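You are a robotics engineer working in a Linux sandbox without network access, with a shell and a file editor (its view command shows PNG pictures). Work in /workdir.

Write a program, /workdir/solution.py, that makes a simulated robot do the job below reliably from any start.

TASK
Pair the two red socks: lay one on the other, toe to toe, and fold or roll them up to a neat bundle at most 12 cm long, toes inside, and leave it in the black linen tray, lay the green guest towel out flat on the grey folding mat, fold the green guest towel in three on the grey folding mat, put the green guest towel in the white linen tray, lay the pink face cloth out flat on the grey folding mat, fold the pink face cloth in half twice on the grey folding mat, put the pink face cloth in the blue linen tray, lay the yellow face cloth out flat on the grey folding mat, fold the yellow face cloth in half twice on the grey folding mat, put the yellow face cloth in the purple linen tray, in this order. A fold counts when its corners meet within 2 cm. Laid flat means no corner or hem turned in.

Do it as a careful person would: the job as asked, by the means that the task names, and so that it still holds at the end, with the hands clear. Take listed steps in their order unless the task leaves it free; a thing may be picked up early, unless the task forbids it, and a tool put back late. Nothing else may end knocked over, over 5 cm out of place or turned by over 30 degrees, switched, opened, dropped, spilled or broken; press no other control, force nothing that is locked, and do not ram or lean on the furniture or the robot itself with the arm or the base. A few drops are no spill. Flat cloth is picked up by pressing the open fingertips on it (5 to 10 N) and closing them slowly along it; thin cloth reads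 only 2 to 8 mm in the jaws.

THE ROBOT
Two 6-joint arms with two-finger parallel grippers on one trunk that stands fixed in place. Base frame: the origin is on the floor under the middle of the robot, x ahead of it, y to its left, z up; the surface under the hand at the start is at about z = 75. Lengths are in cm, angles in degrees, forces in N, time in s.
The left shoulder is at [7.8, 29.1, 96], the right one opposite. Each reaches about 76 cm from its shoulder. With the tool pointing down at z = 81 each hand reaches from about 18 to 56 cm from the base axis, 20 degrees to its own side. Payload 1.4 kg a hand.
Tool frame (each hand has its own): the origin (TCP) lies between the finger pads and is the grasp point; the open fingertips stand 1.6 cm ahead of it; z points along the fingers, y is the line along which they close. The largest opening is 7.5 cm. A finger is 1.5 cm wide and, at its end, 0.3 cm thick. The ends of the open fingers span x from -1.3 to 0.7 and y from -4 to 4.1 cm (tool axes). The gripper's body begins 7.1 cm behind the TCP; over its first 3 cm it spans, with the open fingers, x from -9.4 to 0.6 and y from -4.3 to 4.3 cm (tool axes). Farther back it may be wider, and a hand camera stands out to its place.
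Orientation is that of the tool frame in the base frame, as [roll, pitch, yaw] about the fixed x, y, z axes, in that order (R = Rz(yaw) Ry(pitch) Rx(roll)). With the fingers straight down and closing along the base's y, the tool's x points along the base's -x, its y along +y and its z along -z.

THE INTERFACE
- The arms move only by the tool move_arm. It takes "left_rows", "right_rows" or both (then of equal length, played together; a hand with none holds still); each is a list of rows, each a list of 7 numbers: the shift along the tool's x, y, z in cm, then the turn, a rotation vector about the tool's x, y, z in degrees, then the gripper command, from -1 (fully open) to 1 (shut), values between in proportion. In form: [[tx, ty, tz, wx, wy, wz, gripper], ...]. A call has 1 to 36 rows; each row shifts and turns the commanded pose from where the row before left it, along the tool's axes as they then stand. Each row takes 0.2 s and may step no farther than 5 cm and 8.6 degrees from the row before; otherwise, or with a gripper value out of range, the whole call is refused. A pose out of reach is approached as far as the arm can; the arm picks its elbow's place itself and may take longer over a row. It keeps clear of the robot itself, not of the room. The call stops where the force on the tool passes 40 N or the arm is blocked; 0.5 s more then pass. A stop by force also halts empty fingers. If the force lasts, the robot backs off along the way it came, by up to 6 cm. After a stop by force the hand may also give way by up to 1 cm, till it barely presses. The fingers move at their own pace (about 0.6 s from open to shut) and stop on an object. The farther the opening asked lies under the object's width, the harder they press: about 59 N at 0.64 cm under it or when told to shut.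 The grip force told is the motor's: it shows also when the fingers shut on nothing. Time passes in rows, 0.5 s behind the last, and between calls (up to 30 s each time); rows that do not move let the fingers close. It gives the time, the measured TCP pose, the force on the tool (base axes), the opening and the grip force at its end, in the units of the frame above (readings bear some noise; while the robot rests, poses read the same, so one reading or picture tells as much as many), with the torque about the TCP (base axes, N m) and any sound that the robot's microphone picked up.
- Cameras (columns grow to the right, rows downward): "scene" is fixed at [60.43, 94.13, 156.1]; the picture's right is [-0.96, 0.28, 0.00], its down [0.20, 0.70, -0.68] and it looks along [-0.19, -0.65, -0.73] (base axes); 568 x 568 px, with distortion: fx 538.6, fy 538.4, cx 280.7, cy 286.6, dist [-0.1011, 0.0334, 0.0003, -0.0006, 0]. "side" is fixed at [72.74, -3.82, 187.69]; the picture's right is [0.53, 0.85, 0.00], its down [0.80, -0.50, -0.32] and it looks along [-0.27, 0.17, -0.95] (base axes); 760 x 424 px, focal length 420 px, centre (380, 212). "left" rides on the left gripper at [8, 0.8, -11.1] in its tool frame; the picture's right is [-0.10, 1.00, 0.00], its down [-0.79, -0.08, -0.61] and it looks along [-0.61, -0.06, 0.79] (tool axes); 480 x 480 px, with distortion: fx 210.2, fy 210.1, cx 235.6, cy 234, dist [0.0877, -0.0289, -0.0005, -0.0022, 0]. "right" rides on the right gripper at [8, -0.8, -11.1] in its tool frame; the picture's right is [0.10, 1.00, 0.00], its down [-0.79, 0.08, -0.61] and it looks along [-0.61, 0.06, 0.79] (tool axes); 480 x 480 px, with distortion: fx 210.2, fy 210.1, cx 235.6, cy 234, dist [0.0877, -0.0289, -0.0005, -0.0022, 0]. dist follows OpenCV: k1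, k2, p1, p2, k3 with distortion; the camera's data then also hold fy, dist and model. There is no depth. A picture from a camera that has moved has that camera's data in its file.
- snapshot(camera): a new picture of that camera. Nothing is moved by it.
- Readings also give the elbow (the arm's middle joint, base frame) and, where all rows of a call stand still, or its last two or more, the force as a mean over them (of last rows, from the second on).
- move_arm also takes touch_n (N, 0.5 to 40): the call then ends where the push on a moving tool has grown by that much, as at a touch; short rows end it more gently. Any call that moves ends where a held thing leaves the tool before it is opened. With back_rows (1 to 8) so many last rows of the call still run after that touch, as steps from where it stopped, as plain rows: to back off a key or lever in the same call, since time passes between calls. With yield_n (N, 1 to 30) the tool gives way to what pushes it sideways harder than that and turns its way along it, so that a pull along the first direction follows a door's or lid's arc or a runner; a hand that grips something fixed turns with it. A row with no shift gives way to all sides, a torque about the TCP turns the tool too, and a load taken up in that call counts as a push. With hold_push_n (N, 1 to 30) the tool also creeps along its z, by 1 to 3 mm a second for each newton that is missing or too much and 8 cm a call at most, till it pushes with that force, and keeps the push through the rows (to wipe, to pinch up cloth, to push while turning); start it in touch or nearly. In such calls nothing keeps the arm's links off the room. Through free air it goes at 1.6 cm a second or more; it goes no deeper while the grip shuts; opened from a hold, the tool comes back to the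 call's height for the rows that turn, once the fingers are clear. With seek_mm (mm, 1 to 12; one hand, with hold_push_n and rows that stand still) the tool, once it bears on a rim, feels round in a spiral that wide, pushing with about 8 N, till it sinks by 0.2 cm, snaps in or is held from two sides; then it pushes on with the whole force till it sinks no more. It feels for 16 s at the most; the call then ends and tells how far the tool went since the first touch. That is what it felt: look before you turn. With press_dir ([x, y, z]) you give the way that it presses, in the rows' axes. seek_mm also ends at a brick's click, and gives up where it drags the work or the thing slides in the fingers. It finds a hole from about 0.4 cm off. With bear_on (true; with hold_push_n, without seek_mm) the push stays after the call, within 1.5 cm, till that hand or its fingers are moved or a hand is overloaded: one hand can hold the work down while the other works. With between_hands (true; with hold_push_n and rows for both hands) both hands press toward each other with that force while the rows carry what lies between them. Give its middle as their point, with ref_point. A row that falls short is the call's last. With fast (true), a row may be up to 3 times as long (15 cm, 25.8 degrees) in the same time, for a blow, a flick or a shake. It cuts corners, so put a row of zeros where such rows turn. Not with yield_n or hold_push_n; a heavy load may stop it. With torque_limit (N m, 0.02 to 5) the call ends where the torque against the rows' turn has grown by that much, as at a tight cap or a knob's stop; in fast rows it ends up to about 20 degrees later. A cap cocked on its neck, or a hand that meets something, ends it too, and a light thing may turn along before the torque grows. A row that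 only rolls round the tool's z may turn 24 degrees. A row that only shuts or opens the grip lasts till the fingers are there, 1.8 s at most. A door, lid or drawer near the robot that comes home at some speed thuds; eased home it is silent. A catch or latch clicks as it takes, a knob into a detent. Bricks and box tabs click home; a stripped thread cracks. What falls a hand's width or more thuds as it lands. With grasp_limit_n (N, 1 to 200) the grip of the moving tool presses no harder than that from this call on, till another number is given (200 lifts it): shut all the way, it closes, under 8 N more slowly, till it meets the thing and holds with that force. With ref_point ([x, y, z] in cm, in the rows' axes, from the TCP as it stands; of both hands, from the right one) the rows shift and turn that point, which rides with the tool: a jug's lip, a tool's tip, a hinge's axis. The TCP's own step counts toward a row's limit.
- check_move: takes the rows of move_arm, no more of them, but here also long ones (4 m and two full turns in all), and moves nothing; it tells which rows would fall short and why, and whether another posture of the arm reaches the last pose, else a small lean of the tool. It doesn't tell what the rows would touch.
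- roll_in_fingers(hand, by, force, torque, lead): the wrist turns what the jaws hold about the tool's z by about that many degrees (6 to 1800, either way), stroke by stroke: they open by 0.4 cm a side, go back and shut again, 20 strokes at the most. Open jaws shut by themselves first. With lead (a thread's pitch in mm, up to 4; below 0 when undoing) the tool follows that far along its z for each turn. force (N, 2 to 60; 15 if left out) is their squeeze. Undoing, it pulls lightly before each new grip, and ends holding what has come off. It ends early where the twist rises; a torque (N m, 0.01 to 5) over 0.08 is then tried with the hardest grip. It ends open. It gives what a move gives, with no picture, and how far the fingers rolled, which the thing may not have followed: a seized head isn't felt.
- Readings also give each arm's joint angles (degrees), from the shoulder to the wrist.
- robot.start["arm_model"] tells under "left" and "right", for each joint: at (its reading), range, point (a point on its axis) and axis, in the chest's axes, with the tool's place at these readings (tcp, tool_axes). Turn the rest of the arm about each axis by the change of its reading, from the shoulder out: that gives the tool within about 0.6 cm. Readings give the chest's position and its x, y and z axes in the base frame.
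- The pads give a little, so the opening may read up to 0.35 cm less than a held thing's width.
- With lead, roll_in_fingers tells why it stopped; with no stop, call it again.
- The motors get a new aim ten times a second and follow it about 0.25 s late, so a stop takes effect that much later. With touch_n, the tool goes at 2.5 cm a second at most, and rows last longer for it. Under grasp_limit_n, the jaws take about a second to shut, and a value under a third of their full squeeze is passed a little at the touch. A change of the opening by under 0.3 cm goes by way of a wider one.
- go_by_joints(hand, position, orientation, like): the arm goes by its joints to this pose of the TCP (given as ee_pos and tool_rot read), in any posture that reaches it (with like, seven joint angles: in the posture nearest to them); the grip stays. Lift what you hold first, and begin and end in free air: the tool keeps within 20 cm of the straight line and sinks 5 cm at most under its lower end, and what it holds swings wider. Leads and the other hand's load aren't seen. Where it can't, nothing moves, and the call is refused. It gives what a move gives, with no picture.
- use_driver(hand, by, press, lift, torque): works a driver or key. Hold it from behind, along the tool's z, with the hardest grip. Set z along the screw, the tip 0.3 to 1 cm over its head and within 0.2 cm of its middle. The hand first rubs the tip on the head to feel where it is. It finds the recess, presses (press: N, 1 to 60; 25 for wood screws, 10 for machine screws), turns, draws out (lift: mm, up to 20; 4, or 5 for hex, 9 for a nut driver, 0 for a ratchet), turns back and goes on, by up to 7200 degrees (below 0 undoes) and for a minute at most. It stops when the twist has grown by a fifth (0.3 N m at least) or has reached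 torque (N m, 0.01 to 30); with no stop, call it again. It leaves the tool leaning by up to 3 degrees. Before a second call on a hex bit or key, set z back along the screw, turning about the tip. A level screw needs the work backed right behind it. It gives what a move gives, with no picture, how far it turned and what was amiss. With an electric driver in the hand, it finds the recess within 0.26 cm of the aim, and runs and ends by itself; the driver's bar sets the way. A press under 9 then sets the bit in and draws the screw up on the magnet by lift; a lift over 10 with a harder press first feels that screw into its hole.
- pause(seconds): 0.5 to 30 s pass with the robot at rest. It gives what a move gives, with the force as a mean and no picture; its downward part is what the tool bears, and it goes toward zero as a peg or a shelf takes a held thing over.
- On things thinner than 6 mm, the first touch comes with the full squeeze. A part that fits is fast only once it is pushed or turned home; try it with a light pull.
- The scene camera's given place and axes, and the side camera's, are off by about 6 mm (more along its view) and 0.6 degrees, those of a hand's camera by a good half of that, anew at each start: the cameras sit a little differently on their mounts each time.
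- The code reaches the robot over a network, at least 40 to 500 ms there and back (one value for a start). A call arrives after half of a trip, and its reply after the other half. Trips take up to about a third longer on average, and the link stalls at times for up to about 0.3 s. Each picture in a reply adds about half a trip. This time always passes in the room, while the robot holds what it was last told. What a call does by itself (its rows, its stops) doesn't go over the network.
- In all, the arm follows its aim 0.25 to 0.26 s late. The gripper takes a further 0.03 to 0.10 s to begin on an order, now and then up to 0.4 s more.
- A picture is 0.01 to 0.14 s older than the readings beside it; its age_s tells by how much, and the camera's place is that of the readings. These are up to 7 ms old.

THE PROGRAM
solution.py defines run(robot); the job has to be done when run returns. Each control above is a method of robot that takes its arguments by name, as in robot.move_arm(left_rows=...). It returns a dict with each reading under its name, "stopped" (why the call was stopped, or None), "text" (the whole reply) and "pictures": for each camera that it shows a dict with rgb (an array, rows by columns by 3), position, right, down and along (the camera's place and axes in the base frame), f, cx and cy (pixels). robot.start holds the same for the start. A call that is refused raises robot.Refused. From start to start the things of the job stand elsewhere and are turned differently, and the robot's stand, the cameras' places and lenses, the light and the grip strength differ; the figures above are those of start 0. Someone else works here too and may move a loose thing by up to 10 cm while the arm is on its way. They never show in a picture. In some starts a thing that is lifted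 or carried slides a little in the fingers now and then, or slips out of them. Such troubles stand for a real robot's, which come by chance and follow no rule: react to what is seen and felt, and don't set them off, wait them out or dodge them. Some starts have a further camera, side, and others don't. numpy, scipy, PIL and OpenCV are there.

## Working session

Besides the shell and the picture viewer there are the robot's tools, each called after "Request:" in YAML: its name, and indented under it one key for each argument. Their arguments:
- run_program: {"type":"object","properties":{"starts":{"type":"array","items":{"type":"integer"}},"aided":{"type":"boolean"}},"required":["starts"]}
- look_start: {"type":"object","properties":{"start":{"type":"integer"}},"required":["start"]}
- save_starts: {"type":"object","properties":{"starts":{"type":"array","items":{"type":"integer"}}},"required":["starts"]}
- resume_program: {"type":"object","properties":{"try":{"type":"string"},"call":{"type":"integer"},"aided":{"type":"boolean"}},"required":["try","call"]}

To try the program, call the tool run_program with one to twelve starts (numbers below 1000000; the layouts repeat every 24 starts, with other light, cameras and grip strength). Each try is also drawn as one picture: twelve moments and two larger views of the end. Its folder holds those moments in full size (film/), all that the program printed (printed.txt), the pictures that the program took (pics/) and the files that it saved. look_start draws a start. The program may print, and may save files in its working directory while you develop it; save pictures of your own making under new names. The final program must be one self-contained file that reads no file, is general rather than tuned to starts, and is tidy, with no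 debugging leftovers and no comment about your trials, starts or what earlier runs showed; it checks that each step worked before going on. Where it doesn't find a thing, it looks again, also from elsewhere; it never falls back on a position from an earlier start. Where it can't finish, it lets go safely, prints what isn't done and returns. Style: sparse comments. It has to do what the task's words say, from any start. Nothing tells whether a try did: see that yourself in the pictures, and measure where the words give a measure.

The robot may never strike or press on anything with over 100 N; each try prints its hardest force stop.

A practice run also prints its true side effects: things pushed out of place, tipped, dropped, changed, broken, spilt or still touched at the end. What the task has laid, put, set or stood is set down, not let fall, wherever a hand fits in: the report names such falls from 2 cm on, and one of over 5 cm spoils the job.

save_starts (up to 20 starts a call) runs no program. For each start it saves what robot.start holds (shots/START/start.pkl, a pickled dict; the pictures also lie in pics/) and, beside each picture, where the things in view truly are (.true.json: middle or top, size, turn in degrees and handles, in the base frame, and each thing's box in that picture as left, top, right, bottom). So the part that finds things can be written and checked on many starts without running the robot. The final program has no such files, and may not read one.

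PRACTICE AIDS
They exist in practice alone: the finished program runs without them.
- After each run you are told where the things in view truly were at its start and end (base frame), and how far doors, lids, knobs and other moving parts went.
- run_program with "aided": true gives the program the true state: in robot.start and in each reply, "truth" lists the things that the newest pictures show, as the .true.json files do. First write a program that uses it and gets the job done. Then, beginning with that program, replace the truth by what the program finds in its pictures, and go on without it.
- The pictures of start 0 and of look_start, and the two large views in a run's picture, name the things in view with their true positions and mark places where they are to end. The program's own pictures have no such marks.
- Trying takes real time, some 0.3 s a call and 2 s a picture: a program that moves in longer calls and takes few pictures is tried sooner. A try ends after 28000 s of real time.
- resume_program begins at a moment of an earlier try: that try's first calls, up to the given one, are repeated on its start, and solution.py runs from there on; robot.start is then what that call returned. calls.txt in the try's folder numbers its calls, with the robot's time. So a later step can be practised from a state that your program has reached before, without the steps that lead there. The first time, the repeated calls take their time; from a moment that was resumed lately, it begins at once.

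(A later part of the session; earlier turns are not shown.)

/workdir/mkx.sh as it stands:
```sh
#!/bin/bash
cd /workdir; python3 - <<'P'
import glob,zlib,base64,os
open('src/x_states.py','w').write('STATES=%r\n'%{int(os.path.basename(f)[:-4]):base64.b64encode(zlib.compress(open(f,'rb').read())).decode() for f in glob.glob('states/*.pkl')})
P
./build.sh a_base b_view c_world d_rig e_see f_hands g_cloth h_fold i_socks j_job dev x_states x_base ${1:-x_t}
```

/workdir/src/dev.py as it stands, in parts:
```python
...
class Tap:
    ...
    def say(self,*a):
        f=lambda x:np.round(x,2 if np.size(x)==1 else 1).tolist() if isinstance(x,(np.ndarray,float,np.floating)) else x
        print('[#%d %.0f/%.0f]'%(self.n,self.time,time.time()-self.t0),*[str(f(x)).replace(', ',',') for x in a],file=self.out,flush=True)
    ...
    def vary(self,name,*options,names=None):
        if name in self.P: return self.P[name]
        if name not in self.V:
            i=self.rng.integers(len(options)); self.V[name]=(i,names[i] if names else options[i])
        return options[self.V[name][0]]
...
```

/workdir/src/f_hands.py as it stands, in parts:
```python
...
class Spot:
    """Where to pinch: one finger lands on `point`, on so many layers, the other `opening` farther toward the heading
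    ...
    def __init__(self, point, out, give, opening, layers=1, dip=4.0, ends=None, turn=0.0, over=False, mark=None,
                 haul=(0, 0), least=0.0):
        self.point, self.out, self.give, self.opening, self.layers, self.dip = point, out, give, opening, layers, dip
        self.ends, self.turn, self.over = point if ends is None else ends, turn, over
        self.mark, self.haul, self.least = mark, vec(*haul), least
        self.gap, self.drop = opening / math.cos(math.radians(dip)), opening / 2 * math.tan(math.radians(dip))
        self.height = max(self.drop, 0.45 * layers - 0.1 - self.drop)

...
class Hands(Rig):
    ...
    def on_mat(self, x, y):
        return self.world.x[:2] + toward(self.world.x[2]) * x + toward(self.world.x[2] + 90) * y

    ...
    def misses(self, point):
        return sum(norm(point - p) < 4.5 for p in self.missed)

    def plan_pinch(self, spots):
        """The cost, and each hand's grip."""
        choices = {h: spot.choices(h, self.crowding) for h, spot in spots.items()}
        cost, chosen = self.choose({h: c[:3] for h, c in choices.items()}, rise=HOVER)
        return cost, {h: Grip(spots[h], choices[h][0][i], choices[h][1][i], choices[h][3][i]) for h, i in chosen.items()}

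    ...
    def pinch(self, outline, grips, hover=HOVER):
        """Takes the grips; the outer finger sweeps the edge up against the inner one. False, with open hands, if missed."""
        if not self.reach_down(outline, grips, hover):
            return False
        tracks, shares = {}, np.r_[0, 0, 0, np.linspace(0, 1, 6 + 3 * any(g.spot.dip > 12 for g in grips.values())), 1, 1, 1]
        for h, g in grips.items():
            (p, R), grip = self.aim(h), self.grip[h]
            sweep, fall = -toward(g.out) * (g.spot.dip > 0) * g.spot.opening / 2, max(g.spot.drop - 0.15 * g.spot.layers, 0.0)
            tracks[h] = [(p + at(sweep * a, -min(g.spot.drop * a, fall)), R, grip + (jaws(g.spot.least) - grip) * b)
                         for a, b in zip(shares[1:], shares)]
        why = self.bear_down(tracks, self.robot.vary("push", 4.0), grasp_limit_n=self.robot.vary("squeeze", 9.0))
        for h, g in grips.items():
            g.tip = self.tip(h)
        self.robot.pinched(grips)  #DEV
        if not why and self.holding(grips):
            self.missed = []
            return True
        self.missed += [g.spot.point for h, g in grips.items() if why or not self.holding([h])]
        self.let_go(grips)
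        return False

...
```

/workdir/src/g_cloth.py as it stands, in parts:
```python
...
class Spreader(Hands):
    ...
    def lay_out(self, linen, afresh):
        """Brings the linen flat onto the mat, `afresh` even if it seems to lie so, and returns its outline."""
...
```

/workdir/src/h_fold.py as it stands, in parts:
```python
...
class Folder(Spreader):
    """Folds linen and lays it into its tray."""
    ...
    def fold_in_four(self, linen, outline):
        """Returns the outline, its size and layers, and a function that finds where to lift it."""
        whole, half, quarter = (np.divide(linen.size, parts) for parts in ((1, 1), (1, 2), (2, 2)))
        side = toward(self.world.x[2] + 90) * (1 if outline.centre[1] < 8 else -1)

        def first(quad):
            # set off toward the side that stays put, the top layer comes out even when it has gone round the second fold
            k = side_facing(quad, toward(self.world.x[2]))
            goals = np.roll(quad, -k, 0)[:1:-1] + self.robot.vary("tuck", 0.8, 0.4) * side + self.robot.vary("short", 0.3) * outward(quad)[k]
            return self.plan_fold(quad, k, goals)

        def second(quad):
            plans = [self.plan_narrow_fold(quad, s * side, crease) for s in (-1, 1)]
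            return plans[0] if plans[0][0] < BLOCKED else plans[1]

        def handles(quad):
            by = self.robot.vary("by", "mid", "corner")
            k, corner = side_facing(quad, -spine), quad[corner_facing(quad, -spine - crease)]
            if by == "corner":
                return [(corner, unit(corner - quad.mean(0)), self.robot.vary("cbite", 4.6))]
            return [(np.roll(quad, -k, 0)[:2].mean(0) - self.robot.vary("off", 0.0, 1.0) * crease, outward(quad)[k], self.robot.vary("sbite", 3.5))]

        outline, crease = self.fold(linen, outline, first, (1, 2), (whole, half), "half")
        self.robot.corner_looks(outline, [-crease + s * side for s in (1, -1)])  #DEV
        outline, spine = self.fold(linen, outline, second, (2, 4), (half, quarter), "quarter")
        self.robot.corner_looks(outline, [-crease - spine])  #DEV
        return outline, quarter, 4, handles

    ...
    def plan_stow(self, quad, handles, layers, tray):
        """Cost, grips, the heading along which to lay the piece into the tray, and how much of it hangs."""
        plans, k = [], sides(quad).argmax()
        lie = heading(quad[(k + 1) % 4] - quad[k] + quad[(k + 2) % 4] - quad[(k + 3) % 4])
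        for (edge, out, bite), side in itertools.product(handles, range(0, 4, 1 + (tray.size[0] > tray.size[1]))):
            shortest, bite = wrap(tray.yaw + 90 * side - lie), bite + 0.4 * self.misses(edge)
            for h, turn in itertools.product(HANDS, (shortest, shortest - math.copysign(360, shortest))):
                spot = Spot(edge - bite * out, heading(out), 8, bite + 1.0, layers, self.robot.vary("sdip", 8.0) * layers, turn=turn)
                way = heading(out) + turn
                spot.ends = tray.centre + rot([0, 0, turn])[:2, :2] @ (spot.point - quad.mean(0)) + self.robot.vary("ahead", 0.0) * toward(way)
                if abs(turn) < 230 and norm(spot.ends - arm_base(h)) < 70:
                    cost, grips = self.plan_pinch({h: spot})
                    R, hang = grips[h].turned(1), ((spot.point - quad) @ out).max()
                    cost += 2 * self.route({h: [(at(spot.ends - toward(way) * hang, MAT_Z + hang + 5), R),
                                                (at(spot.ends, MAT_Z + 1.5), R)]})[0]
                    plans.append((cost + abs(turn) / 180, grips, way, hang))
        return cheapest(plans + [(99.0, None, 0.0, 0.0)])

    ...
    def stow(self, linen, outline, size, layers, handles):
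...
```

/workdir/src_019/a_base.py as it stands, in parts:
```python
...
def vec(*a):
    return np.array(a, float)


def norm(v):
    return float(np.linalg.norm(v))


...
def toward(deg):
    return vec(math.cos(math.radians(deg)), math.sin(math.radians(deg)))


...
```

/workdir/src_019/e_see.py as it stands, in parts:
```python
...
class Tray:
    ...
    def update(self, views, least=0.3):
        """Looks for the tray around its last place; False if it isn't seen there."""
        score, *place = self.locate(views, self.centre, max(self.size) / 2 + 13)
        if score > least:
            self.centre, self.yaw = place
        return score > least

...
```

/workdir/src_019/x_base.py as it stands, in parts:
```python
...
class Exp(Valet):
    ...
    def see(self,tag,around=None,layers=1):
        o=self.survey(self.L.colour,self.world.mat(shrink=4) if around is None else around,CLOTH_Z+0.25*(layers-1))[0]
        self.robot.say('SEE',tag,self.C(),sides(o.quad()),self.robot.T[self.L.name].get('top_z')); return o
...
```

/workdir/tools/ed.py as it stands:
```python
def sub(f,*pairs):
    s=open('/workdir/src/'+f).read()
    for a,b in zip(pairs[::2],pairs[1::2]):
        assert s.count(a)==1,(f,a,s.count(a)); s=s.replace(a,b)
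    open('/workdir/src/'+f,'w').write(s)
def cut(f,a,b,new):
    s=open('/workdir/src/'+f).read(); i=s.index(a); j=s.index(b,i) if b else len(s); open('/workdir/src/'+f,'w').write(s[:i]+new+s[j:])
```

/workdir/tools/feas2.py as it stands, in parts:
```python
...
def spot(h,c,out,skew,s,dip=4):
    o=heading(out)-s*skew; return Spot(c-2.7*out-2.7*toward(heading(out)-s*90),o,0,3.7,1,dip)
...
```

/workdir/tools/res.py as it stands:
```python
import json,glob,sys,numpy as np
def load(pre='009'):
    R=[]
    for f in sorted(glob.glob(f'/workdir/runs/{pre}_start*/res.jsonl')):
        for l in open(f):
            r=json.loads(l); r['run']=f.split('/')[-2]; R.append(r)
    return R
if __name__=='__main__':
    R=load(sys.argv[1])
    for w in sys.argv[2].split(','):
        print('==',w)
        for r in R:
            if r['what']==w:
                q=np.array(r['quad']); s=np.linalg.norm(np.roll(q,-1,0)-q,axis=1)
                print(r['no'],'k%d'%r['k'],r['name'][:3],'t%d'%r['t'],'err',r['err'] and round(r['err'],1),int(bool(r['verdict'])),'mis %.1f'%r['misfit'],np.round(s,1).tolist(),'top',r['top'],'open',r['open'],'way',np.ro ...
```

Request:
resume_program:
  try: "012_start74"
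  call: 66
  aided: true

```text
start 74: the program ran to its end; ended at 240 s after 47 calls; force stops 0; side effects: none; picture: runs/020_start74/film.png
truly, at the start (base frame, cm): linen sock top [67.1, 10.3, 75.4], turned 88.0 degrees; red sock middle [27.5, -12.9, 75.7], its own corners (two of the hem, then the upper outer ends) [[19.4, -25.0, 75.8], [33.5, -15.7, 75.8], [31.9, 1.7, 75.8], [26.3, 0.8, 76.0]], the middle of its top edge [26.2, -15.4, 75.4], 100% lying open; red sock middle [43.4, -18.3, 75.7], its own corners (two of the hem, then the upper outer ends) [[37.3, -31.5, 75.8], [49.8, -20.1, 75.8], [45.4, -3.2, 75.9], [40.0, -4.9, 76.0]], the middle of its top edge [42.5, -21.0, 75.4], 100% lying open; green guest towel middle [61.5, -11.6, 77.9], its own corners [[62.5, -4.4, 75.3], [69.8, -11.3, 75.8], [54.2, -22.8, 75.4], [65.0, -6.0, 80.0]], 21% lying open; grey folding mat top [34.0, -17.8, 75.3], turned 90.0 degrees; linen towel top [33.0, 13.7, 75.4], turned -90.0 degrees; pink face cloth middle [41.8, -49.9, 77.0], its own corners [[34.6, -44.4, 76.1], [39.0, -52.0, 75.3], [37.7, -60.7, 75.3], [37.8, -42.9, 76.4]], 30% lying open; linen pink top [26.0, 31.4, 75.4], turned -90.0 degrees; yellow face cloth middle [59.5, -39.8, 76.9], its own corners [[67.6, -33.7, 77.5], [67.4, -42.6, 76.5], [61.3, -52.6, 76.8], [58.9, -31.2, 75.3]], 32% lying open; linen yellow top [45.2, 31.9, 75.4], turned -87.0 degrees; white linen tray middle [33.0, 13.7, 76.5], turned -90.0 degrees; blue linen tray middle [26.0, 31.4, 76.5], turned -90.0 degrees; purple linen tray middle [45.2, 31.9, 76.5], turned -87.0 degrees
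truly, at the end (base frame, cm): linen sock top [67.1, 10.3, 75.4], turned 88.0 degrees; red sock middle [68.2, 10.3, 76.9], its own corners (two of the hem, then the upper outer ends) [[70.8, 8.1, 77.5], [64.6, 14.7, 76.1], [69.5, 13.6, 75.6], [68.9, 8.0, 75.5]], the middle of its top edge [63.2, 8.4, 77.3], 43% lying open; red sock middle [68.4, 9.8, 76.9], its own corners (two of the hem, then the upper outer ends) [[70.0, 9.1, 76.5], [63.5, 14.0, 77.0], [68.3, 12.4, 75.6], [67.6, 7.2, 75.5]], the middle of its top edge [64.3, 8.2, 75.9], 33% lying open; green guest towel middle [61.5, -11.6, 77.9], its own corners [[62.5, -4.4, 75.3], [69.8, -11.3, 75.8], [54.2, -22.8, 75.4], [65.0, -6.0, 80.0]], 21% lying open; grey folding mat top [34.0, -17.8, 75.3], turned 90.0 degrees; linen towel top [33.0, 13.7, 75.4], turned -90.0 degrees; pink face cloth middle [41.5, -49.8, 77.0], its own corners [[34.6, -44.5, 76.1], [39.0, -52.0, 75.3], [37.8, -60.9, 75.2], [37.3, -42.1, 75.3]], 31% lying open; linen pink top [26.0, 31.4, 75.4], turned -90.0 degrees; yellow face cloth middle [43.5, 32.6, 77.0], its own corners [[40.1, 39.0, 79.1], [38.5, 37.7, 79.0], [38.3, 38.8, 76.4], [40.5, 39.5, 78.9]], 25% lying open; linen yellow top [45.2, 31.9, 75.4], turned -87.0 degrees; purple linen tray middle [45.2, 31.9, 76.5], turned -87.0 degrees; address label middle [37.5, 48.0, 82.5], turned -90.0 degrees; label feeder middle [40.1, 48.0, 78.7], turned -90.0 degrees; blue linen tray middle [26.0, 31.4, 76.5], turned -90.0 degrees; white linen tray middle [33.0, 13.7, 76.5], turned -90.0 degrees; black linen tray middle [67.1, 10.3, 76.5], turned 88.0 degrees
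truly, parts that move: brown carton right bottom flap turns from 90 (shut) to 0 (open) degrees: -0 at the start, -0 to -0 on the way, -0 at the end
```

```bash
cd /workdir; cut -c1-260 runs/020_start74/say.txt; ls runs/020_start74/v | tr '\n' ' '
```

```text
[#4 157/8] SEE flat [[45.8,-24.7,75.6],[22.1,-22.3,75.6],[23.7,1.2,76.9],[47.4,-0.0,75.6]] [23.4,24.4,24.2,24.2] 76.9
[#4 157/9] PLAN half 1.61 ['right','left'] [1.0,-0.1] {'short': 0.3}
[#6 163/18] close right [0.0,-0.5] 0.0 yaw/lean 75.54 4.0
[#7 163/19] close left [0.3,0.0] 0.0 yaw/lean -84.46 21.36
[#8 165/22] down [45.3,-22.8,75.7] [-0.2,0.9,1.9] [47.0,-2.9,75.8] [1.6,-0.8,5.9]
[#9 169/40] shut [44.2,-22.5,75.8] [1.4,-0.2,5.9] 0.77 9.9 [45.2,-3.4,75.9] [-1.6,0.6,4.5] 0.63 12.1
[#12 172/55] drift right [0.3,-0.5] 0.009999999776482582 0.98
[#12 172/55] drift left [1.0,-0.1] 0.009999999776482582 0.97
[#12 172/55] drift true right [0.6,-0.4] seen [0.3,-0.5]
[#12 172/55] drift true left [0.8,0.0] seen [1.0,-0.1]
[#13 174/63] over [0.4,0.1,0.2] [0.3,-0.7,6.9] 0.36 [-0.0,0.1,0.1] [0.2,-0.9,2.2] 0.54
[#16 186/90] NOTE half True [25.0,11.9,25.5,11.9] misfit 0.98 off 1.04 err 1.66 0.52 77.5 [[22.2,-21.2,77.2],[22.7,-22.7,75.6],[24.3,1.4,76.6],[25.8,2.1,77.5]]
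[#20 191/100] PLAN quarter 0.19 ['right'] [-0.1,-1.0] {}
[#22 195/106] close right [0.0,-0.1] 0.009999999776482582 yaw/lean -5.66 22.66
[#23 196/109] down [25.0,-22.1,76.5] [6.1,-3.1,23.0]
[#24 201/128] shut [25.2,-20.0,76.3] [0.9,-1.5,5.8] 0.63 11.4
[#26 204/140] drift right [-0.3,0.1] 0.029999999329447746 0.99
[#26 204/140] drift true right [-0.0,0.0] seen [-0.3,0.1]
[#27 206/146] over [0.2,0.0,0.5] [-0.1,-1.0,3.1] 0.56
[#30 210/157] NOTE quarter True [13.1,12.6,12.2,12.8] misfit 1.05 off 0.85 err 2.62 0.28 80.0 [[24.4,1.0,77.2],[24.3,-0.2,78.2],[24.1,1.5,76.3],[25.1,2.3,76.7]]
[#34 216/167] tray purple True [44.4,31.4] 3.0 [0.4,-0.2]
[#34 216/167] blocked 10.95 {'cbite': (np.int64(0),4.6),'sdip': (np.int64(0),8.0),'ahead': (np.int64(0),0.0)}
[#34 216/167] PLAN stow 0.91 ['left'] [1.0,0.0] {'cbite': 4.6,'sdip': 8.0,'ahead': 0.0,'by': 'any'}
[#36 220/174] close left [-0.3,0.1] 0.009999999776482582 yaw/lean -90.49 40.92
[#37 222/176] down [34.7,-4.7,77.2] [1.4,2.8,8.0]
[#38 228/196] shut [32.6,-4.5,76.6] [1.9,1.3,4.6] 1.16 5.0
[#38 228/196] TRACK shut spread 3.2 [[-8.6,5.5,0.6],[-8.8,4.2,1.6],[-8.7,6.0,-0.4],[-7.8,6.8,0.1]]
[#42 232/226] recheck True [0.1,0.4] [0.5,0.2]
[#42 232/226] TRACK hang spread 4.4 [[-0.4,8.2,-5.9],[-3.5,6.5,-7.1],[-0.1,7.3,-9.2],[0.3,8.5,-6.0]]
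[#43 236/241] in [-0.2,0.2,-0.1] [0.5,-1.0,4.8] 0.93
[#43 236/241] TRACK laid spread 3.4 [[-7.6,6.6,2.3],[-9.1,5.3,2.1],[-9.5,6.4,-0.4],[-7.2,7.0,2.1]]
[#47 240/255] NOTE stowed True [13.4,11.0,12.3,12.6] misfit 1.47 off 1.29 err 2.69 0.25 80.4 [[38.9,38.7,79.1],[37.3,37.4,79.0],[37.1,38.5,76.4],[39.3,39.2,78.9]]
[#47 240/255] TRACK stowed spread 3.4 [[0.8,0.2,3.7],[-0.9,-1.0,3.6],[-1.1,0.0,1.0],[1.1,0.8,3.5]]
[#47 240/255] placed -1.98 0.6 0.95
001_yellow.pkl 002_close.pkl 003_close.pkl 004_drift.pkl 005_yellow.pkl 006_corner.pkl 007_corner.pkl 008_close.pkl 009_drift.pkl 010_yellow.pkl 011_corner.pkl 012_tray.pkl 013_close.pkl 014_extra.pkl 015_recheck.pkl 016_extra.pkl 017_yellow.pkl 
```

```bash
cd /workdir; export OMP_NUM_THREADS=1; python3 tools/zoom.py 5 280 15 020_74:1,5,6,7,10,11,14,16,17
```

```text
9
```

View /workdir/view/a.png

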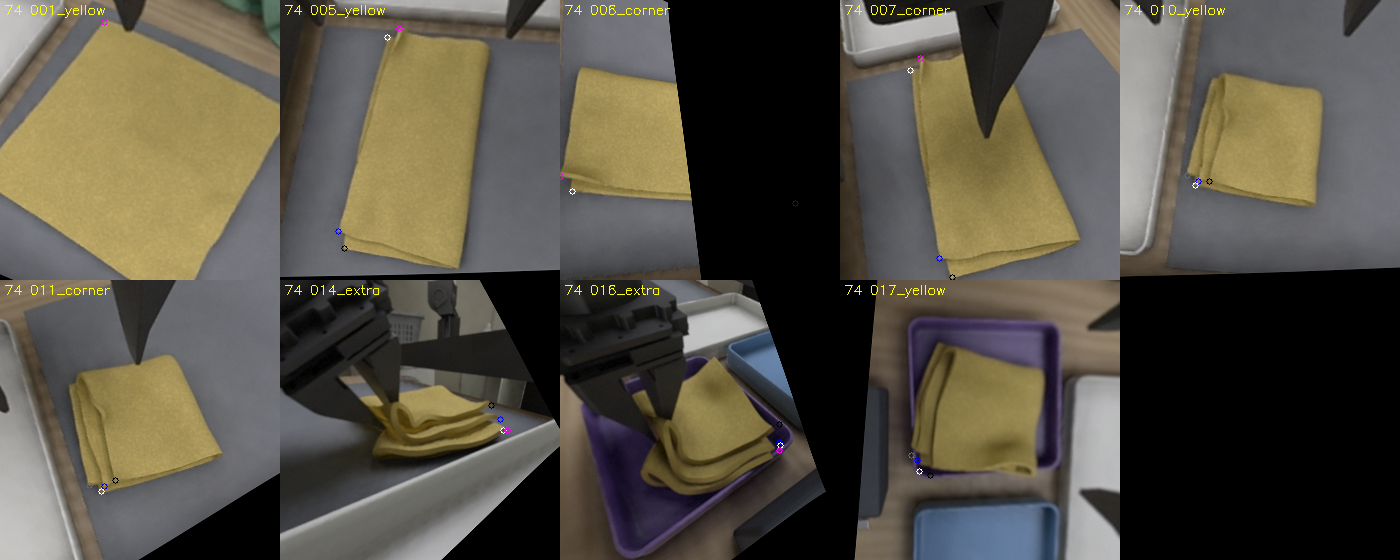

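```bash
cd /workdir; export OMP_NUM_THREADS=1; python3 - <<'P'
import sys; sys.path.insert(0,'tools')
from ed import *
sub('h_fold.py','''(1 if outline.centre[1] < 8 else -1)''','''self.robot.vary("side", 1 if outline.centre[1] < 8 else -1)''')
P
cat > src/x_t.py <<'P'
def trial(f,tap):
    run=int(os.getcwd().split('/')[-1][:3]); tap.use_oracle=6; tap.P.update(corners=0,extra=1,tuck=0.5,inset=3.0,past=0.9,side=-1)
    tap.P.update({21:dict(by='corner',ahead=1.0),22:dict(by='mid',off=0.0,ahead=1.0),}[run])
    o=f.see('flat'); f.stow(f.L,*f.fold_in_four(f.L,o))
P
./mkx.sh
```

```text
(no output)
```

Request:
resume_program:
  try: "012_start74"
  call: 66
  aided: true

```text
start 74: the program ran to its end; ended at 228 s after 41 calls; force stops 0; side effects: none; picture: runs/021_start74/film.png
truly, at the start (base frame, cm): linen sock top [67.1, 10.3, 75.4], turned 88.0 degrees; red sock middle [27.5, -12.9, 75.7], its own corners (two of the hem, then the upper outer ends) [[19.4, -25.0, 75.8], [33.5, -15.7, 75.8], [31.9, 1.7, 75.8], [26.3, 0.8, 76.0]], the middle of its top edge [26.2, -15.4, 75.4], 100% lying open; red sock middle [43.4, -18.3, 75.7], its own corners (two of the hem, then the upper outer ends) [[37.3, -31.5, 75.8], [49.8, -20.1, 75.8], [45.4, -3.2, 75.9], [40.0, -4.9, 76.0]], the middle of its top edge [42.5, -21.0, 75.4], 100% lying open; green guest towel middle [61.5, -11.6, 77.9], its own corners [[62.5, -4.4, 75.3], [69.8, -11.3, 75.8], [54.2, -22.8, 75.4], [65.0, -6.0, 80.0]], 21% lying open; grey folding mat top [34.0, -17.8, 75.3], turned 90.0 degrees; linen towel top [33.0, 13.7, 75.4], turned -90.0 degrees; pink face cloth middle [41.8, -49.9, 77.0], its own corners [[34.6, -44.4, 76.1], [39.0, -52.0, 75.3], [37.7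, -60.7, 75.3], [37.8, -42.9, 76.4]], 30% lying open; linen pink top [26.0, 31.4, 75.4], turned -90.0 degrees; yellow face cloth middle [59.5, -39.8, 76.9], its own corners [[67.6, -33.7, 77.5], [67.4, -42.6, 76.5], [61.3, -52.6, 76.8], [58.9, -31.2, 75.3]], 32% lying open; linen yellow top [45.2, 31.9, 75.4], turned -87.0 degrees; white linen tray middle [33.0, 13.7, 76.5], turned -90.0 degrees; blue linen tray middle [26.0, 31.4, 76.5], turned -90.0 degrees; purple linen tray middle [45.2, 31.9, 76.5], turned -87.0 degrees
truly, at the end (base frame, cm): linen sock top [67.1, 10.3, 75.4], turned 88.0 degrees; red sock middle [68.2, 10.3, 76.9], its own corners (two of the hem, then the upper outer ends) [[70.8, 8.1, 77.5], [64.6, 14.7, 76.1], [69.5, 13.6, 75.6], [68.9, 8.0, 75.5]], the middle of its top edge [63.2, 8.4, 77.3], 43% lying open; red sock middle [68.4, 9.8, 76.9], its own corners (two of the hem, then the upper outer ends) [[70.0, 9.1, 76.5], [63.5, 14.0, 77.0], [68.3, 12.4, 75.6], [67.6, 7.2, 75.5]], the middle of its top edge [64.3, 8.2, 75.9], 33% lying open; green guest towel middle [61.5, -11.6, 77.9], its own corners [[62.5, -4.4, 75.3], [69.8, -11.3, 75.8], [54.2, -22.8, 75.4], [65.0, -6.0, 80.0]], 21% lying open; grey folding mat top [34.0, -17.8, 75.3], turned 90.0 degrees; linen towel top [33.0, 13.7, 75.4], turned -90.0 degrees; pink face cloth middle [41.5, -49.8, 77.0], its own corners [[34.6, -44.5, 76.1], [39.0, -52.0, 75.3], [37.8, -60.9, 75.2], [37.3, -42.1, 75.3]], 31% lying open; linen pink top [26.0, 31.4, 75.4], turned -90.0 degrees; yellow face cloth middle [45.4, 31.3, 77.0], its own corners [[39.4, 26.3, 75.8], [39.9, 30.6, 75.7], [39.3, 26.9, 78.0], [41.6, 24.6, 77.3]], 24% lying open; linen yellow top [45.2, 31.9, 75.4], turned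 -87.0 degrees; purple linen tray middle [45.2, 31.9, 76.5], turned -87.0 degrees; address label middle [37.5, 48.0, 82.5], turned -90.0 degrees; label feeder middle [40.1, 48.0, 78.7], turned -90.0 degrees; blue linen tray middle [26.0, 31.4, 76.5], turned -90.0 degrees; white linen tray middle [33.0, 13.7, 76.5], turned -90.0 degrees; red tape gun middle [35.4, 62.9, 77.9], turned 2.0 degrees
truly, parts that move: brown carton right bottom flap turns from 90 (shut) to 0 (open) degrees: -0 at the start, -0 to -0 on the way, -0 at the end
```

Request:
resume_program:
  try: "012_start74"
  call: 66
  aided: true

```text
start 74: the program ran to its end; ended at 248 s after 51 calls; force stops 1, the hardest at 40 N; side effects: none; picture: runs/022_start74/film.png
truly, at the start (base frame, cm): linen sock top [67.1, 10.3, 75.4], turned 88.0 degrees; red sock middle [27.5, -12.9, 75.7], its own corners (two of the hem, then the upper outer ends) [[19.4, -25.0, 75.8], [33.5, -15.7, 75.8], [31.9, 1.7, 75.8], [26.3, 0.8, 76.0]], the middle of its top edge [26.2, -15.4, 75.4], 100% lying open; red sock middle [43.4, -18.3, 75.7], its own corners (two of the hem, then the upper outer ends) [[37.3, -31.5, 75.8], [49.8, -20.1, 75.8], [45.4, -3.2, 75.9], [40.0, -4.9, 76.0]], the middle of its top edge [42.5, -21.0, 75.4], 100% lying open; green guest towel middle [61.5, -11.6, 77.9], its own corners [[62.5, -4.4, 75.3], [69.8, -11.3, 75.8], [54.2, -22.8, 75.4], [65.0, -6.0, 80.0]], 21% lying open; grey folding mat top [34.0, -17.8, 75.3], turned 90.0 degrees; linen towel top [33.0, 13.7, 75.4], turned -90.0 degrees; pink face cloth middle [41.8, -49.9, 77.0], its own corners [[34.6, -44.4, 76.1], [39.0, -52.0, 75.3], [37.7, -60.7, 75.3], [37.8, -42.9, 76.4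]], 30% lying open; linen pink top [26.0, 31.4, 75.4], turned -90.0 degrees; yellow face cloth middle [59.5, -39.8, 76.9], its own corners [[67.6, -33.7, 77.5], [67.4, -42.6, 76.5], [61.3, -52.6, 76.8], [58.9, -31.2, 75.3]], 32% lying open; linen yellow top [45.2, 31.9, 75.4], turned -87.0 degrees; white linen tray middle [33.0, 13.7, 76.5], turned -90.0 degrees; blue linen tray middle [26.0, 31.4, 76.5], turned -90.0 degrees; purple linen tray middle [45.2, 31.9, 76.5], turned -87.0 degrees
truly, at the end (base frame, cm): linen sock top [67.1, 10.3, 75.4], turned 88.0 degrees; red sock middle [68.2, 10.3, 76.9], its own corners (two of the hem, then the upper outer ends) [[70.8, 8.1, 77.5], [64.6, 14.7, 76.1], [69.5, 13.6, 75.6], [68.9, 8.0, 75.5]], the middle of its top edge [63.2, 8.4, 77.3], 43% lying open; red sock middle [68.4, 9.8, 76.9], its own corners (two of the hem, then the upper outer ends) [[70.0, 9.1, 76.5], [63.5, 14.0, 77.0], [68.3, 12.4, 75.6], [67.6, 7.2, 75.5]], the middle of its top edge [64.3, 8.2, 75.9], 33% lying open; green guest towel middle [61.5, -11.6, 77.9], its own corners [[62.5, -4.4, 75.3], [69.8, -11.3, 75.8], [54.2, -22.8, 75.4], [65.0, -6.0, 80.0]], 21% lying open; grey folding mat top [34.0, -17.8, 75.3], turned 90.0 degrees; linen towel top [33.0, 13.7, 75.4], turned -90.0 degrees; pink face cloth middle [41.5, -49.8, 77.0], its own corners [[34.6, -44.5, 76.1], [39.0, -52.0, 75.3], [37.8, -60.9, 75.2], [37.3, -42.1, 75.3]], 31% lying open; linen pink top [26.0, 31.4, 75.4], turned -90.0 degrees; yellow face cloth middle [46.8, 31.9, 77.5], its own corners [[40.7, 28.5, 76.1], [41.3, 34.9, 77.8], [39.3, 29.6, 77.4], [39.9, 27.7, 77.2]], 26% lying open; linen yellow top [45.2, 31.9, 75.4], turned -87.0 degrees; address label middle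 [37.5, 48.0, 82.5], turned -90.0 degrees; red tape gun middle [35.4, 62.9, 77.9], turned 2.0 degrees; label feeder middle [40.1, 48.0, 78.7], turned -90.0 degrees; brown carton right wall middle [34.0, 79.5, 75.4], turned to 2.0 degrees (shut 90.0, open 0.0); brown carton right bottom flap middle [25.8, 79.5, 75.4], turned to -0.0 degrees (shut 90.0, open 0.0); brown carton right top flap middle [42.2, 79.5, 75.4], turned to -0.0 degrees (shut 90.0, open 0.0)
truly, parts that move: brown carton right bottom flap turns from 90 (shut) to 0 (open) degrees: -0 at the start, -0 to -0 on the way, -0 at the end; brown carton back wall turns from 90 (shut) to 0 (open) degrees: 178 at the start, 178 to 178 on the way, 178 at the end; brown carton right wall turns from 90 (shut) to 0 (open) degrees: 2 at the start, 2 to 2 on the way, 2 at the end; brown carton right top flap turns from 90 (shut) to 0 (open) degrees: -0 at the start, -0 to -0 on the way, -0 at the end
```

```bash
cd /workdir; export OMP_NUM_THREADS=1; for r in 021 022; do grep -v -E 'close|drift [lr]|SEE|tray|recheck' runs/${r}_start74/say.txt | cut -c1-220 | cut -d' ' -f3-; done;  python3 tools/zoom.py 5 280 13 021_74:5,8,11,13,14 022_74:5,8,11,13,14
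```

```text
PLAN half 1.61 ['right','left'] [1.0,-0.1] {'short': 0.3}
down [45.3,-22.8,75.7] [0.7,1.5,5.6] [46.9,-2.9,75.8] [-0.3,0.4,2.6]
shut [43.7,-22.4,75.7] [0.2,0.2,4.7] 0.59 11.9 [45.2,-3.4,75.9] [0.0,-0.7,5.1] 0.59 12.1
drift true right [0.8,-0.5] seen [0.4,-0.5]
drift true left [0.8,0.0] seen [1.0,-0.1]
over [0.1,-0.1,0.2] [-1.2,0.2,0.3] 0.5 [0.1,0.2,0.1] [0.1,-0.9,2.1] 0.52
NOTE half True [24.0,11.8,25.0,11.9] misfit 0.43 off 0.54 err 0.63 0.5 77.6 [[23.0,-22.8,77.2],[23.5,-22.9,75.6],[24.5,1.3,76.7],[25.1,1.1,77.5]]
PLAN quarter 0.19 ['right'] [-0.0,1.0] {}
down [26.5,0.3,76.6] [1.0,-1.7,9.0]
shut [26.5,-1.2,76.2] [1.0,1.8,4.4] 0.58 10.9
drift true right [-0.1,-0.0] seen [0.1,-0.1]
over [-0.2,-0.1,0.3] [-1.5,-0.3,3.3] 0.6
NOTE quarter True [12.5,12.0,11.8,12.3] misfit 0.78 off 0.5 err 2.46 0.27 79.6 [[22.5,-22.6,76.1],[23.2,-22.6,75.6],[22.4,-21.3,77.4],[23.5,-23.5,76.7]]
blocked 37.22 {'cbite': (np.int64(0),4.6),'sdip': (np.int64(0),8.0)}
PLAN stow 0.11 ['left'] [-0.0,1.0] {'cbite': 4.6,'sdip': 8.0,'by': 'any'}
down [28.7,-12.1,77.1] [-0.6,5.4,9.7]
shut [28.3,-14.1,76.6] [-0.8,3.2,4.3] 1.63 7.5
TRACK shut spread 2.8 [[-6.0,-8.8,-0.5],[-5.3,-8.8,-1.0],[-6.1,-7.4,0.8],[-4.9,-9.8,0.1]]
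TRACK hang spread 5.1 [[-5.9,-1.5,-10.4],[-5.6,-0.3,-12.0],[-6.0,-1.9,-7.2],[-4.0,-1.9,-10.4]]
in [-0.0,0.1,0.2] [1.2,0.9,1.7] 1.35
TRACK laid spread 6.5 [[-5.9,-9.0,-1.2],[-5.4,-3.8,-1.4],[-5.9,-7.6,0.8],[-3.7,-9.8,0.4]]
NOTE stowed False [12.3,13.0,13.2,10.4] misfit 1.97 off 1.8 err 6.24 0.24 80.3 [[38.2,26.0,75.8],[38.7,30.3,75.7],[38.1,26.6,78.0],[40.4,24.3,77.3]]
TRACK stowed spread 6.4 [[-0.6,-0.8,0.4],[-0.1,3.5,0.3],[-0.8,-0.2,2.6],[1.6,-2.5,1.9]]
placed -0.84 -0.76 -0.21
PLAN half 1.61 ['right','left'] [1.0,-0.1] {'short': 0.3}
down [45.3,-22.8,75.7] [0.9,1.2,3.1] [46.8,-2.9,75.8] [-3.2,0.9,3.2]
shut [43.7,-22.4,75.7] [-0.2,0.1,4.4] 0.64 9.4 [45.3,-3.4,75.9] [-0.7,-0.0,4.7] 0.61 12.5
drift true right [0.9,-0.5] seen [0.6,-0.5]
drift true left [0.8,0.0] seen [1.0,-0.1]
over [0.0,-0.0,0.2] [-1.0,0.1,0.3] 0.47 [-0.0,0.1,0.0] [0.3,-0.9,2.0] 0.52
NOTE half True [23.8,12.0,25.2,11.9] misfit 0.52 off 0.72 err 0.81 0.51 77.6 [[22.7,-22.6,77.1],[23.1,-22.9,75.6],[24.5,1.2,76.7],[25.3,1.1,77.5]]
PLAN quarter 0.19 ['right'] [-0.0,1.0] {}
down [26.7,0.2,76.5] [2.7,-0.1,9.1]
shut [26.8,-1.1,76.2] [-0.2,0.3,4.1] 0.59 12.1
drift true right [-0.1,-0.0] seen [0.1,0.0]
over [-0.3,0.1,0.4] [-1.9,-0.4,3.3] 0.57
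NOTE quarter True [12.7,12.0,11.7,12.3] misfit 0.69 off 0.53 err 2.64 0.27 79.7 [[22.2,-22.7,76.1],[23.0,-22.9,75.6],[22.2,-21.1,77.3],[23.3,-23.5,76.7]]
PLAN stow 8.49 ['right'] [0.1,-1.0] {'sbite': 3.5,'sdip': 8.0}
   ! stopped in row 4 (right hand): the force on the tool passed its limit at 40 N (the readings are from after the stop); the commanded pose is now the measured one
NOTE again True [12.7,12.0,11.7,12.4] misfit 0.69 off 0.54 err None 0.27 79.7 [[22.2,-22.7,76.1],[23.0,-22.9,75.6],[22.2,-21.1,77.3],[23.3,-23.5,76.7]]
PLAN stow 8.49 ['right'] [0.1,-1.0] {'sbite': 3.5,'sdip': 8.0}
down [28.2,-21.8,77.4] [3.5,-6.7,19.4]
shut [27.9,-20.0,76.8] [0.6,-2.4,5.1] 1.31 6.7
TRACK shut spread 3.4 [[-5.2,-2.1,-0.2],[-4.3,-2.2,-0.8],[-5.9,-0.2,1.4],[-4.6,-2.2,1.5]]
TRACK hang spread 12.9 [[-5.2,1.9,-2.5],[-4.1,1.0,-13.2],[-5.4,2.6,-0.5],[-5.5,0.5,-1.3]]
in [0.2,0.1,1.2] [0.8,2.4,0.9] 0.76
TRACK laid spread 6.5 [[-5.0,0.0,-2.4],[-4.4,6.0,-0.2],[-6.2,1.4,-0.6],[-5.8,-0.3,-0.8]]
NOTE stowed True [12.3,12.2,12.9,11.9] misfit 1.21 off 0.67 err 7.33 0.26 80.4 [[39.5,28.2,76.1],[40.1,34.6,77.8],[38.1,29.3,77.4],[38.7,27.4,77.2]]
TRACK stowed spread 7.4 [[0.4,-1.7,0.7],[1.0,4.7,2.4],[-1.0,-0.6,2.0],[-0.4,-2.5,1.8]]
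placed -0.43 1.76 1.52
ABORT Traceback (most recent call last):
File "solution.py",line 1903,in run
  try: trial(f,tap)
       ~~~~~^^^^^^^
File "solution.py",line 1910,in trial
  o=f.see('flat'); f.stow(f.L,*f.fold_in_four(f.L,o))
                   ~~~~~~^^^^^^^^^^^^^^^^^^^^^^^^^^^^
File "solution.py",line 1572,in stow

10
```

View /workdir/view/a.png

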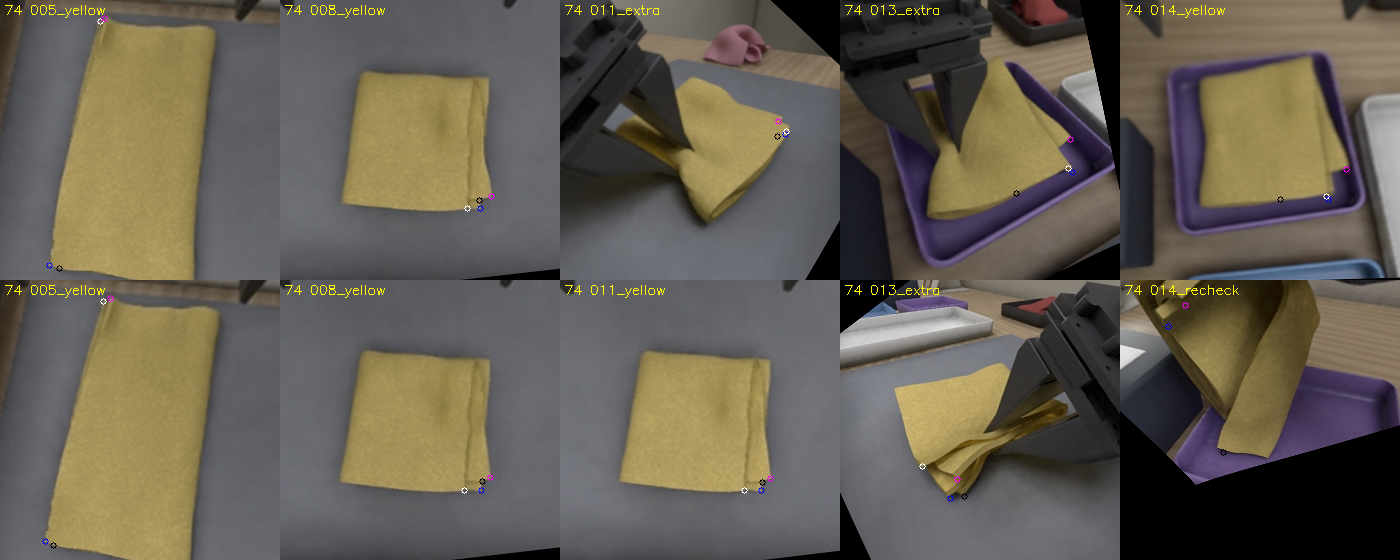

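```bash
cd /workdir; export OMP_NUM_THREADS=1; cat > tools/feas3.py <<'P'
import pickle,sys,numpy as np
G={}; exec(''.join(open(f'/workdir/src/{n}.py').read()+'\n' for n in 'a_base b_view c_world d_rig e_see f_hands g_cloth h_fold'.split()),G); globals().update(G)
class R:
    start=pickle.load(open('/workdir/shots/0/start.pkl','rb'))
    def vary(self,n,*a): return a[0]
f=Folder(R()); f.world.x[:2]=34,0
if __name__=='__main__':
  ys=range(-35,30,5)
  for dip in (22,32):
    for out in (135,-135,45,-45):
        print('dip',dip,'out',out,'   y:',*['%3d'%y for y in ys])
        for x in ((24,26,28,30,33) if abs(out)>90 else (37,42,47)):
            row=[]
            for y in ys:
                c,g=f.plan_pinch({'left':Spot(vec(x,y)-4.6*toward(out),out,10,5.6,4,dip)}); row.append('  .' if c>=10 else '%3.1f'%c)
            print(' '*17,'x=%d'%x,*row)
P
python3 tools/feas3.py; python3 - <<'P'
import sys; sys.path.insert(0,'tools')
from res import *
R=load('012')
for r in R:
    if r['what'] in('iron_quarter','nudge_quarter'):
        C,C0=np.array(r['C']),np.array(r['C0']); sp=lambda C:np.linalg.norm(C[:,None,:2]-C[:,:2],axis=-1).max()
        prev=[p for p in R if p['no']==r['no'] and p['k']<r['k'] and 'top' in p][-1]
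        print(r['what'],r['no'],'%.1f->%.1f'%(sp(C0),sp(C)),'top',prev['top'],r['top'],np.round(((C-C0)[:,:2]@np.array(r['way'])/np.linalg.norm(r['way']))[np.argsort(C0[:,2])],1),np.round(np.linalg.norm(r['way']),1),r['V'])
P
```

```text
dip 22 out 135    y: -35 -30 -25 -20 -15 -10  -5   0   5  10  15  20  25
                  x=24   . 1.0 0.8 0.8 0.7 0.7 0.6 0.6 0.5 0.5 0.4 0.4 0.4
                  x=26   . 0.9 0.6 0.6 0.5 0.5 0.4 0.4 0.3 0.3 0.3 0.3 0.2
                  x=28   . 1.5 0.5 0.4 0.4 0.3 0.3 0.2 0.2 0.2 0.2 0.1 0.1
                  x=30   . 1.9 0.4 0.3 0.3 0.3 0.3 0.2 0.2 0.2 0.2 0.1 0.1
                  x=33   .   . 0.4 0.1 0.1 0.2 0.2 0.2 0.2 0.2 0.1 0.1 0.1
dip 22 out -135    y: -35 -30 -25 -20 -15 -10  -5   0   5  10  15  20  25
                  x=24   .   .   .   .   .   . 0.5 0.3 0.3 0.3 0.3 0.3 0.3
                  x=26   .   .   .   .   . 0.4 0.1 0.1 0.1 0.1 0.1 0.1 0.2
                  x=28   .   .   .   .   . 0.3 0.0 0.0 0.0 0.0 0.0 0.0 0.0
                  x=30   . 1.9 1.2 0.7 0.3 0.0 0.0 0.0 0.0 0.0 0.0 0.0 0.0
                  x=33   .   . 1.3 0.7 0.4 0.0 0.0 0.0 0.0 0.0 0.0 0.0 0.0
dip 22 out 45    y: -35 -30 -25 -20 -15 -10  -5   0   5  10  15  20  25
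                  x=37   . 1.8 0.8 0.6 0.2 0.0 0.0 0.0 0.0 0.0 0.0 0.0 0.0
                  x=42   .   . 1.5 0.8 0.5 0.2 0.2 0.0 0.0 0.0 0.0 0.0 0.0
                  x=47   .   .   . 1.1 0.8 0.6 0.4 0.2 0.0 0.0 0.0 0.1 0.1
dip 22 out -45    y: -35 -30 -25 -20 -15 -10  -5   0   5  10  15  20  25
                  x=37   .   .   .   .   .   .   . 1.2 0.4 0.1 0.1 0.1 0.1
                  x=42   .   .   .   .   .   .   .   . 0.9 0.4 0.1 0.1 0.1
                  x=47   .   .   .   .   .   .   .   . 1.5 0.9 0.5 0.2 0.1
dip 32 out 135    y: -35 -30 -25 -20 -15 -10  -5   0   5  10  15  20  25
                  x=24 1.2 1.2 1.1 1.1 1.0 1.0 0.9 0.9 0.8 0.8 0.8 0.7 0.7
                  x=26 1.8 0.9 0.9 0.8 0.7 0.7 0.6 0.6 0.6 0.5 0.5 0.5 0.4
                  x=28 2.2 0.6 0.6 0.5 0.5 0.4 0.4 0.4 0.3 0.3 0.3 0.2 0.2
                  x=30   . 0.5 0.4 0.4 0.3 0.3 0.3 0.2 0.2 0.2 0.2 0.1 0.1
                  x=33   . 0.6 0.1 0.1 0.1 0.2 0.2 0.2 0.2 0.2 0.1 0.1 0.1
dip 32 out -135    y: -35 -30 -25 -20 -15 -10  -5   0   5  10  15  20  25
                  x=24   .   .   .   .   .   .   . 0.6 0.6 0.6 0.6 0.6 0.6
                  x=26   .   .   .   .   .   .   . 0.7 0.3 0.3 0.3 0.3 0.4
                  x=28   .   .   .   .   . 0.8 0.4 0.1 0.1 0.1 0.1 0.1 0.2
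                  x=30   .   . 1.6 1.3 0.8 0.2 0.0 0.0 0.0 0.0 0.0 0.0 0.0
                  x=33   .   . 1.4 0.8 0.4 0.2 0.0 0.0 0.0 0.0 0.0 0.0 0.0
dip 32 out 45    y: -35 -30 -25 -20 -15 -10  -5   0   5  10  15  20  25
                  x=37   . 1.4 0.8 0.4 0.2 0.0 0.0 0.0 0.0 0.0 0.0 0.0 0.0
                  x=42   . 2.2 1.1 0.8 0.4 0.4 0.2 0.0 0.0 0.0 0.0 0.0 0.1
                  x=47   .   . 1.8 1.1 0.8 0.6 0.4 0.2 0.2 0.2 0.2 0.2 0.2
dip 32 out -45    y: -35 -30 -25 -20 -15 -10  -5   0   5  10  15  20  25
                  x=37   .   .   .   .   .   .   .   .   . 1.0 0.5 0.1 0.1
                  x=42   .   .   .   .   .   .   .   .   . 1.4 0.9 0.4 0.2
                  x=47   .   .   .   .   .   .   .   .   . 2.2 1.3 0.8 0.5
nudge_quarter 43 4.0->4.0 top 79.7 79.1 [1.  0.8 1.1 1.6] 1.7 {'in': 3.2, 'npush': 1.0}
nudge_quarter 62 4.0->4.3 top 79.6 79.0 [0.1 0.3 0.5 2.3] 2.2 {'in': 3.2, 'npush': 1.0}
nudge_quarter 62 3.9->3.2 top 80.0 79.4 [1.6 0.2 1.8 2.7] 2.5 {'in': 1.8, 'npush': 2.5}
iron_quarter 62 4.5->4.3 top 79.1 79.1 [-0.  -0.   0.2  0.6] 1.0 {'ipush': 8.0}
iron_quarter 62 4.0->3.9 top 78.8 79.2 [0.  0.1 0.  0.1] 1.0 {'ipush': 20.0}
nudge_quarter 62 3.9->3.5 top 79.2 79.7 [1.  1.7 1.  2.9] 2.1 {'in': 3.2, 'npush': 1.0}
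nudge_quarter 74 2.1->3.7 top 79.4 79.2 [0.8 1.1 1.2 1.8] 1.6 {'in': 1.8, 'npush': 6.0}
nudge_quarter 74 4.7->3.4 top 80.7 79.5 [0.9 1.1 1.6 2.1] 2.2 {'in': 1.8, 'npush': 6.0}
nudge_quarter 77 4.3->4.1 top 78.5 78.1 [0.4 1.4 0.8 2.6] 1.0 {'in': 3.2, 'npush': 1.0}
nudge_quarter 77 3.2->3.7 top 79.2 78.7 [1.3 1.2 2.1 4.6] 2.2 {'in': 1.8, 'npush': 2.5}
iron_quarter 77 3.6->3.5 top 79.4 79.4 [ 0.   0.   0.  -0.1] 1.0 {'ipush': 8.0}
nudge_quarter 77 3.5->5.6 top 79.4 79.4 [1.8 1.5 1.9 2.3] 2.5 {'in': 3.2, 'npush': 1.0}
iron_quarter 77 3.8->3.8 top 78.6 78.6 [0.  0.  0.  0.1] 1.0 {'ipush': 8.0}
nudge_quarter 77 3.8->3.6 top 78.6 78.4 [0.2 0.9 0.2 1.4] 1.2 {'in': 1.8, 'npush': 2.5}
```

```bash
cd /workdir; export OMP_NUM_THREADS=1; python3 - <<'P'
import sys; sys.path.insert(0,'tools')
from ed import *
sub('h_fold.py','''toward(self.world.x[2] + 90) * self.robot.vary("side", 1 if outline.centre[1] < 8 else -1)''','''toward(self.world.x[2] + 90)''',
'''self.robot.vary("cbite", 4.6)''','''self.robot.vary("cbite", 5.0)''',
'''8, bite + 1.0, layers, self.robot.vary("sdip", 8.0) * layers, turn=turn)''','''8, bite + 0.8, layers, self.robot.vary("sdip", 9.0) * layers, turn=turn)''',
'''                spot = Spot(edge - bite * out''','''                spot = Spot(edge - bite * out''',
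'''bite + 0.4 * self.misses(edge)
            for h, turn''','''min(bite + 0.4 * self.misses(edge), 5.2)
            for h, turn''')
sub('f_hands.py','''        self.height = max(self.drop, 0.45 * layers - 0.1 - self.drop)''','''        self.height = max(self.drop + 0.35 * (dip > 12), 0.45 * layers - 0.1 - self.drop)''',
'''self.robot.vary("push", 4.0)''','''max(3.0 + g.spot.layers for g in grips.values())''')
P
cat > src/x_t.py <<'P'
def trial(f,tap):
    run=int(os.getcwd().split('/')[-1][:3]); tap.use_oracle=6; tap.P.update(corners=0,extra=1,tuck=1.1,inset=3.0,past=0.9)
    tap.P.update({23:dict(by='corner',ahead=0.5,open=4.0),}[run])
    o=f.lay_out(f.L,True); f.stow(f.L,*f.fold_in_four(f.L,o))
P
./mkx.sh
cat > tools/sh.sh <<'P'
#!/bin/bash
# brief log of runs
for r in "$@"; do grep -v -E 'close|drift [lr]|SEE|tray|recheck|cand|^File|^  |^$' /workdir/runs/${r}_start*/say.txt | cut -c1-${W:-200} | sed -E 's/ [0-9]+\/[0-9]+\]/]/'; done
P
chmod +x tools/sh.sh
```

```text
(no output)
```

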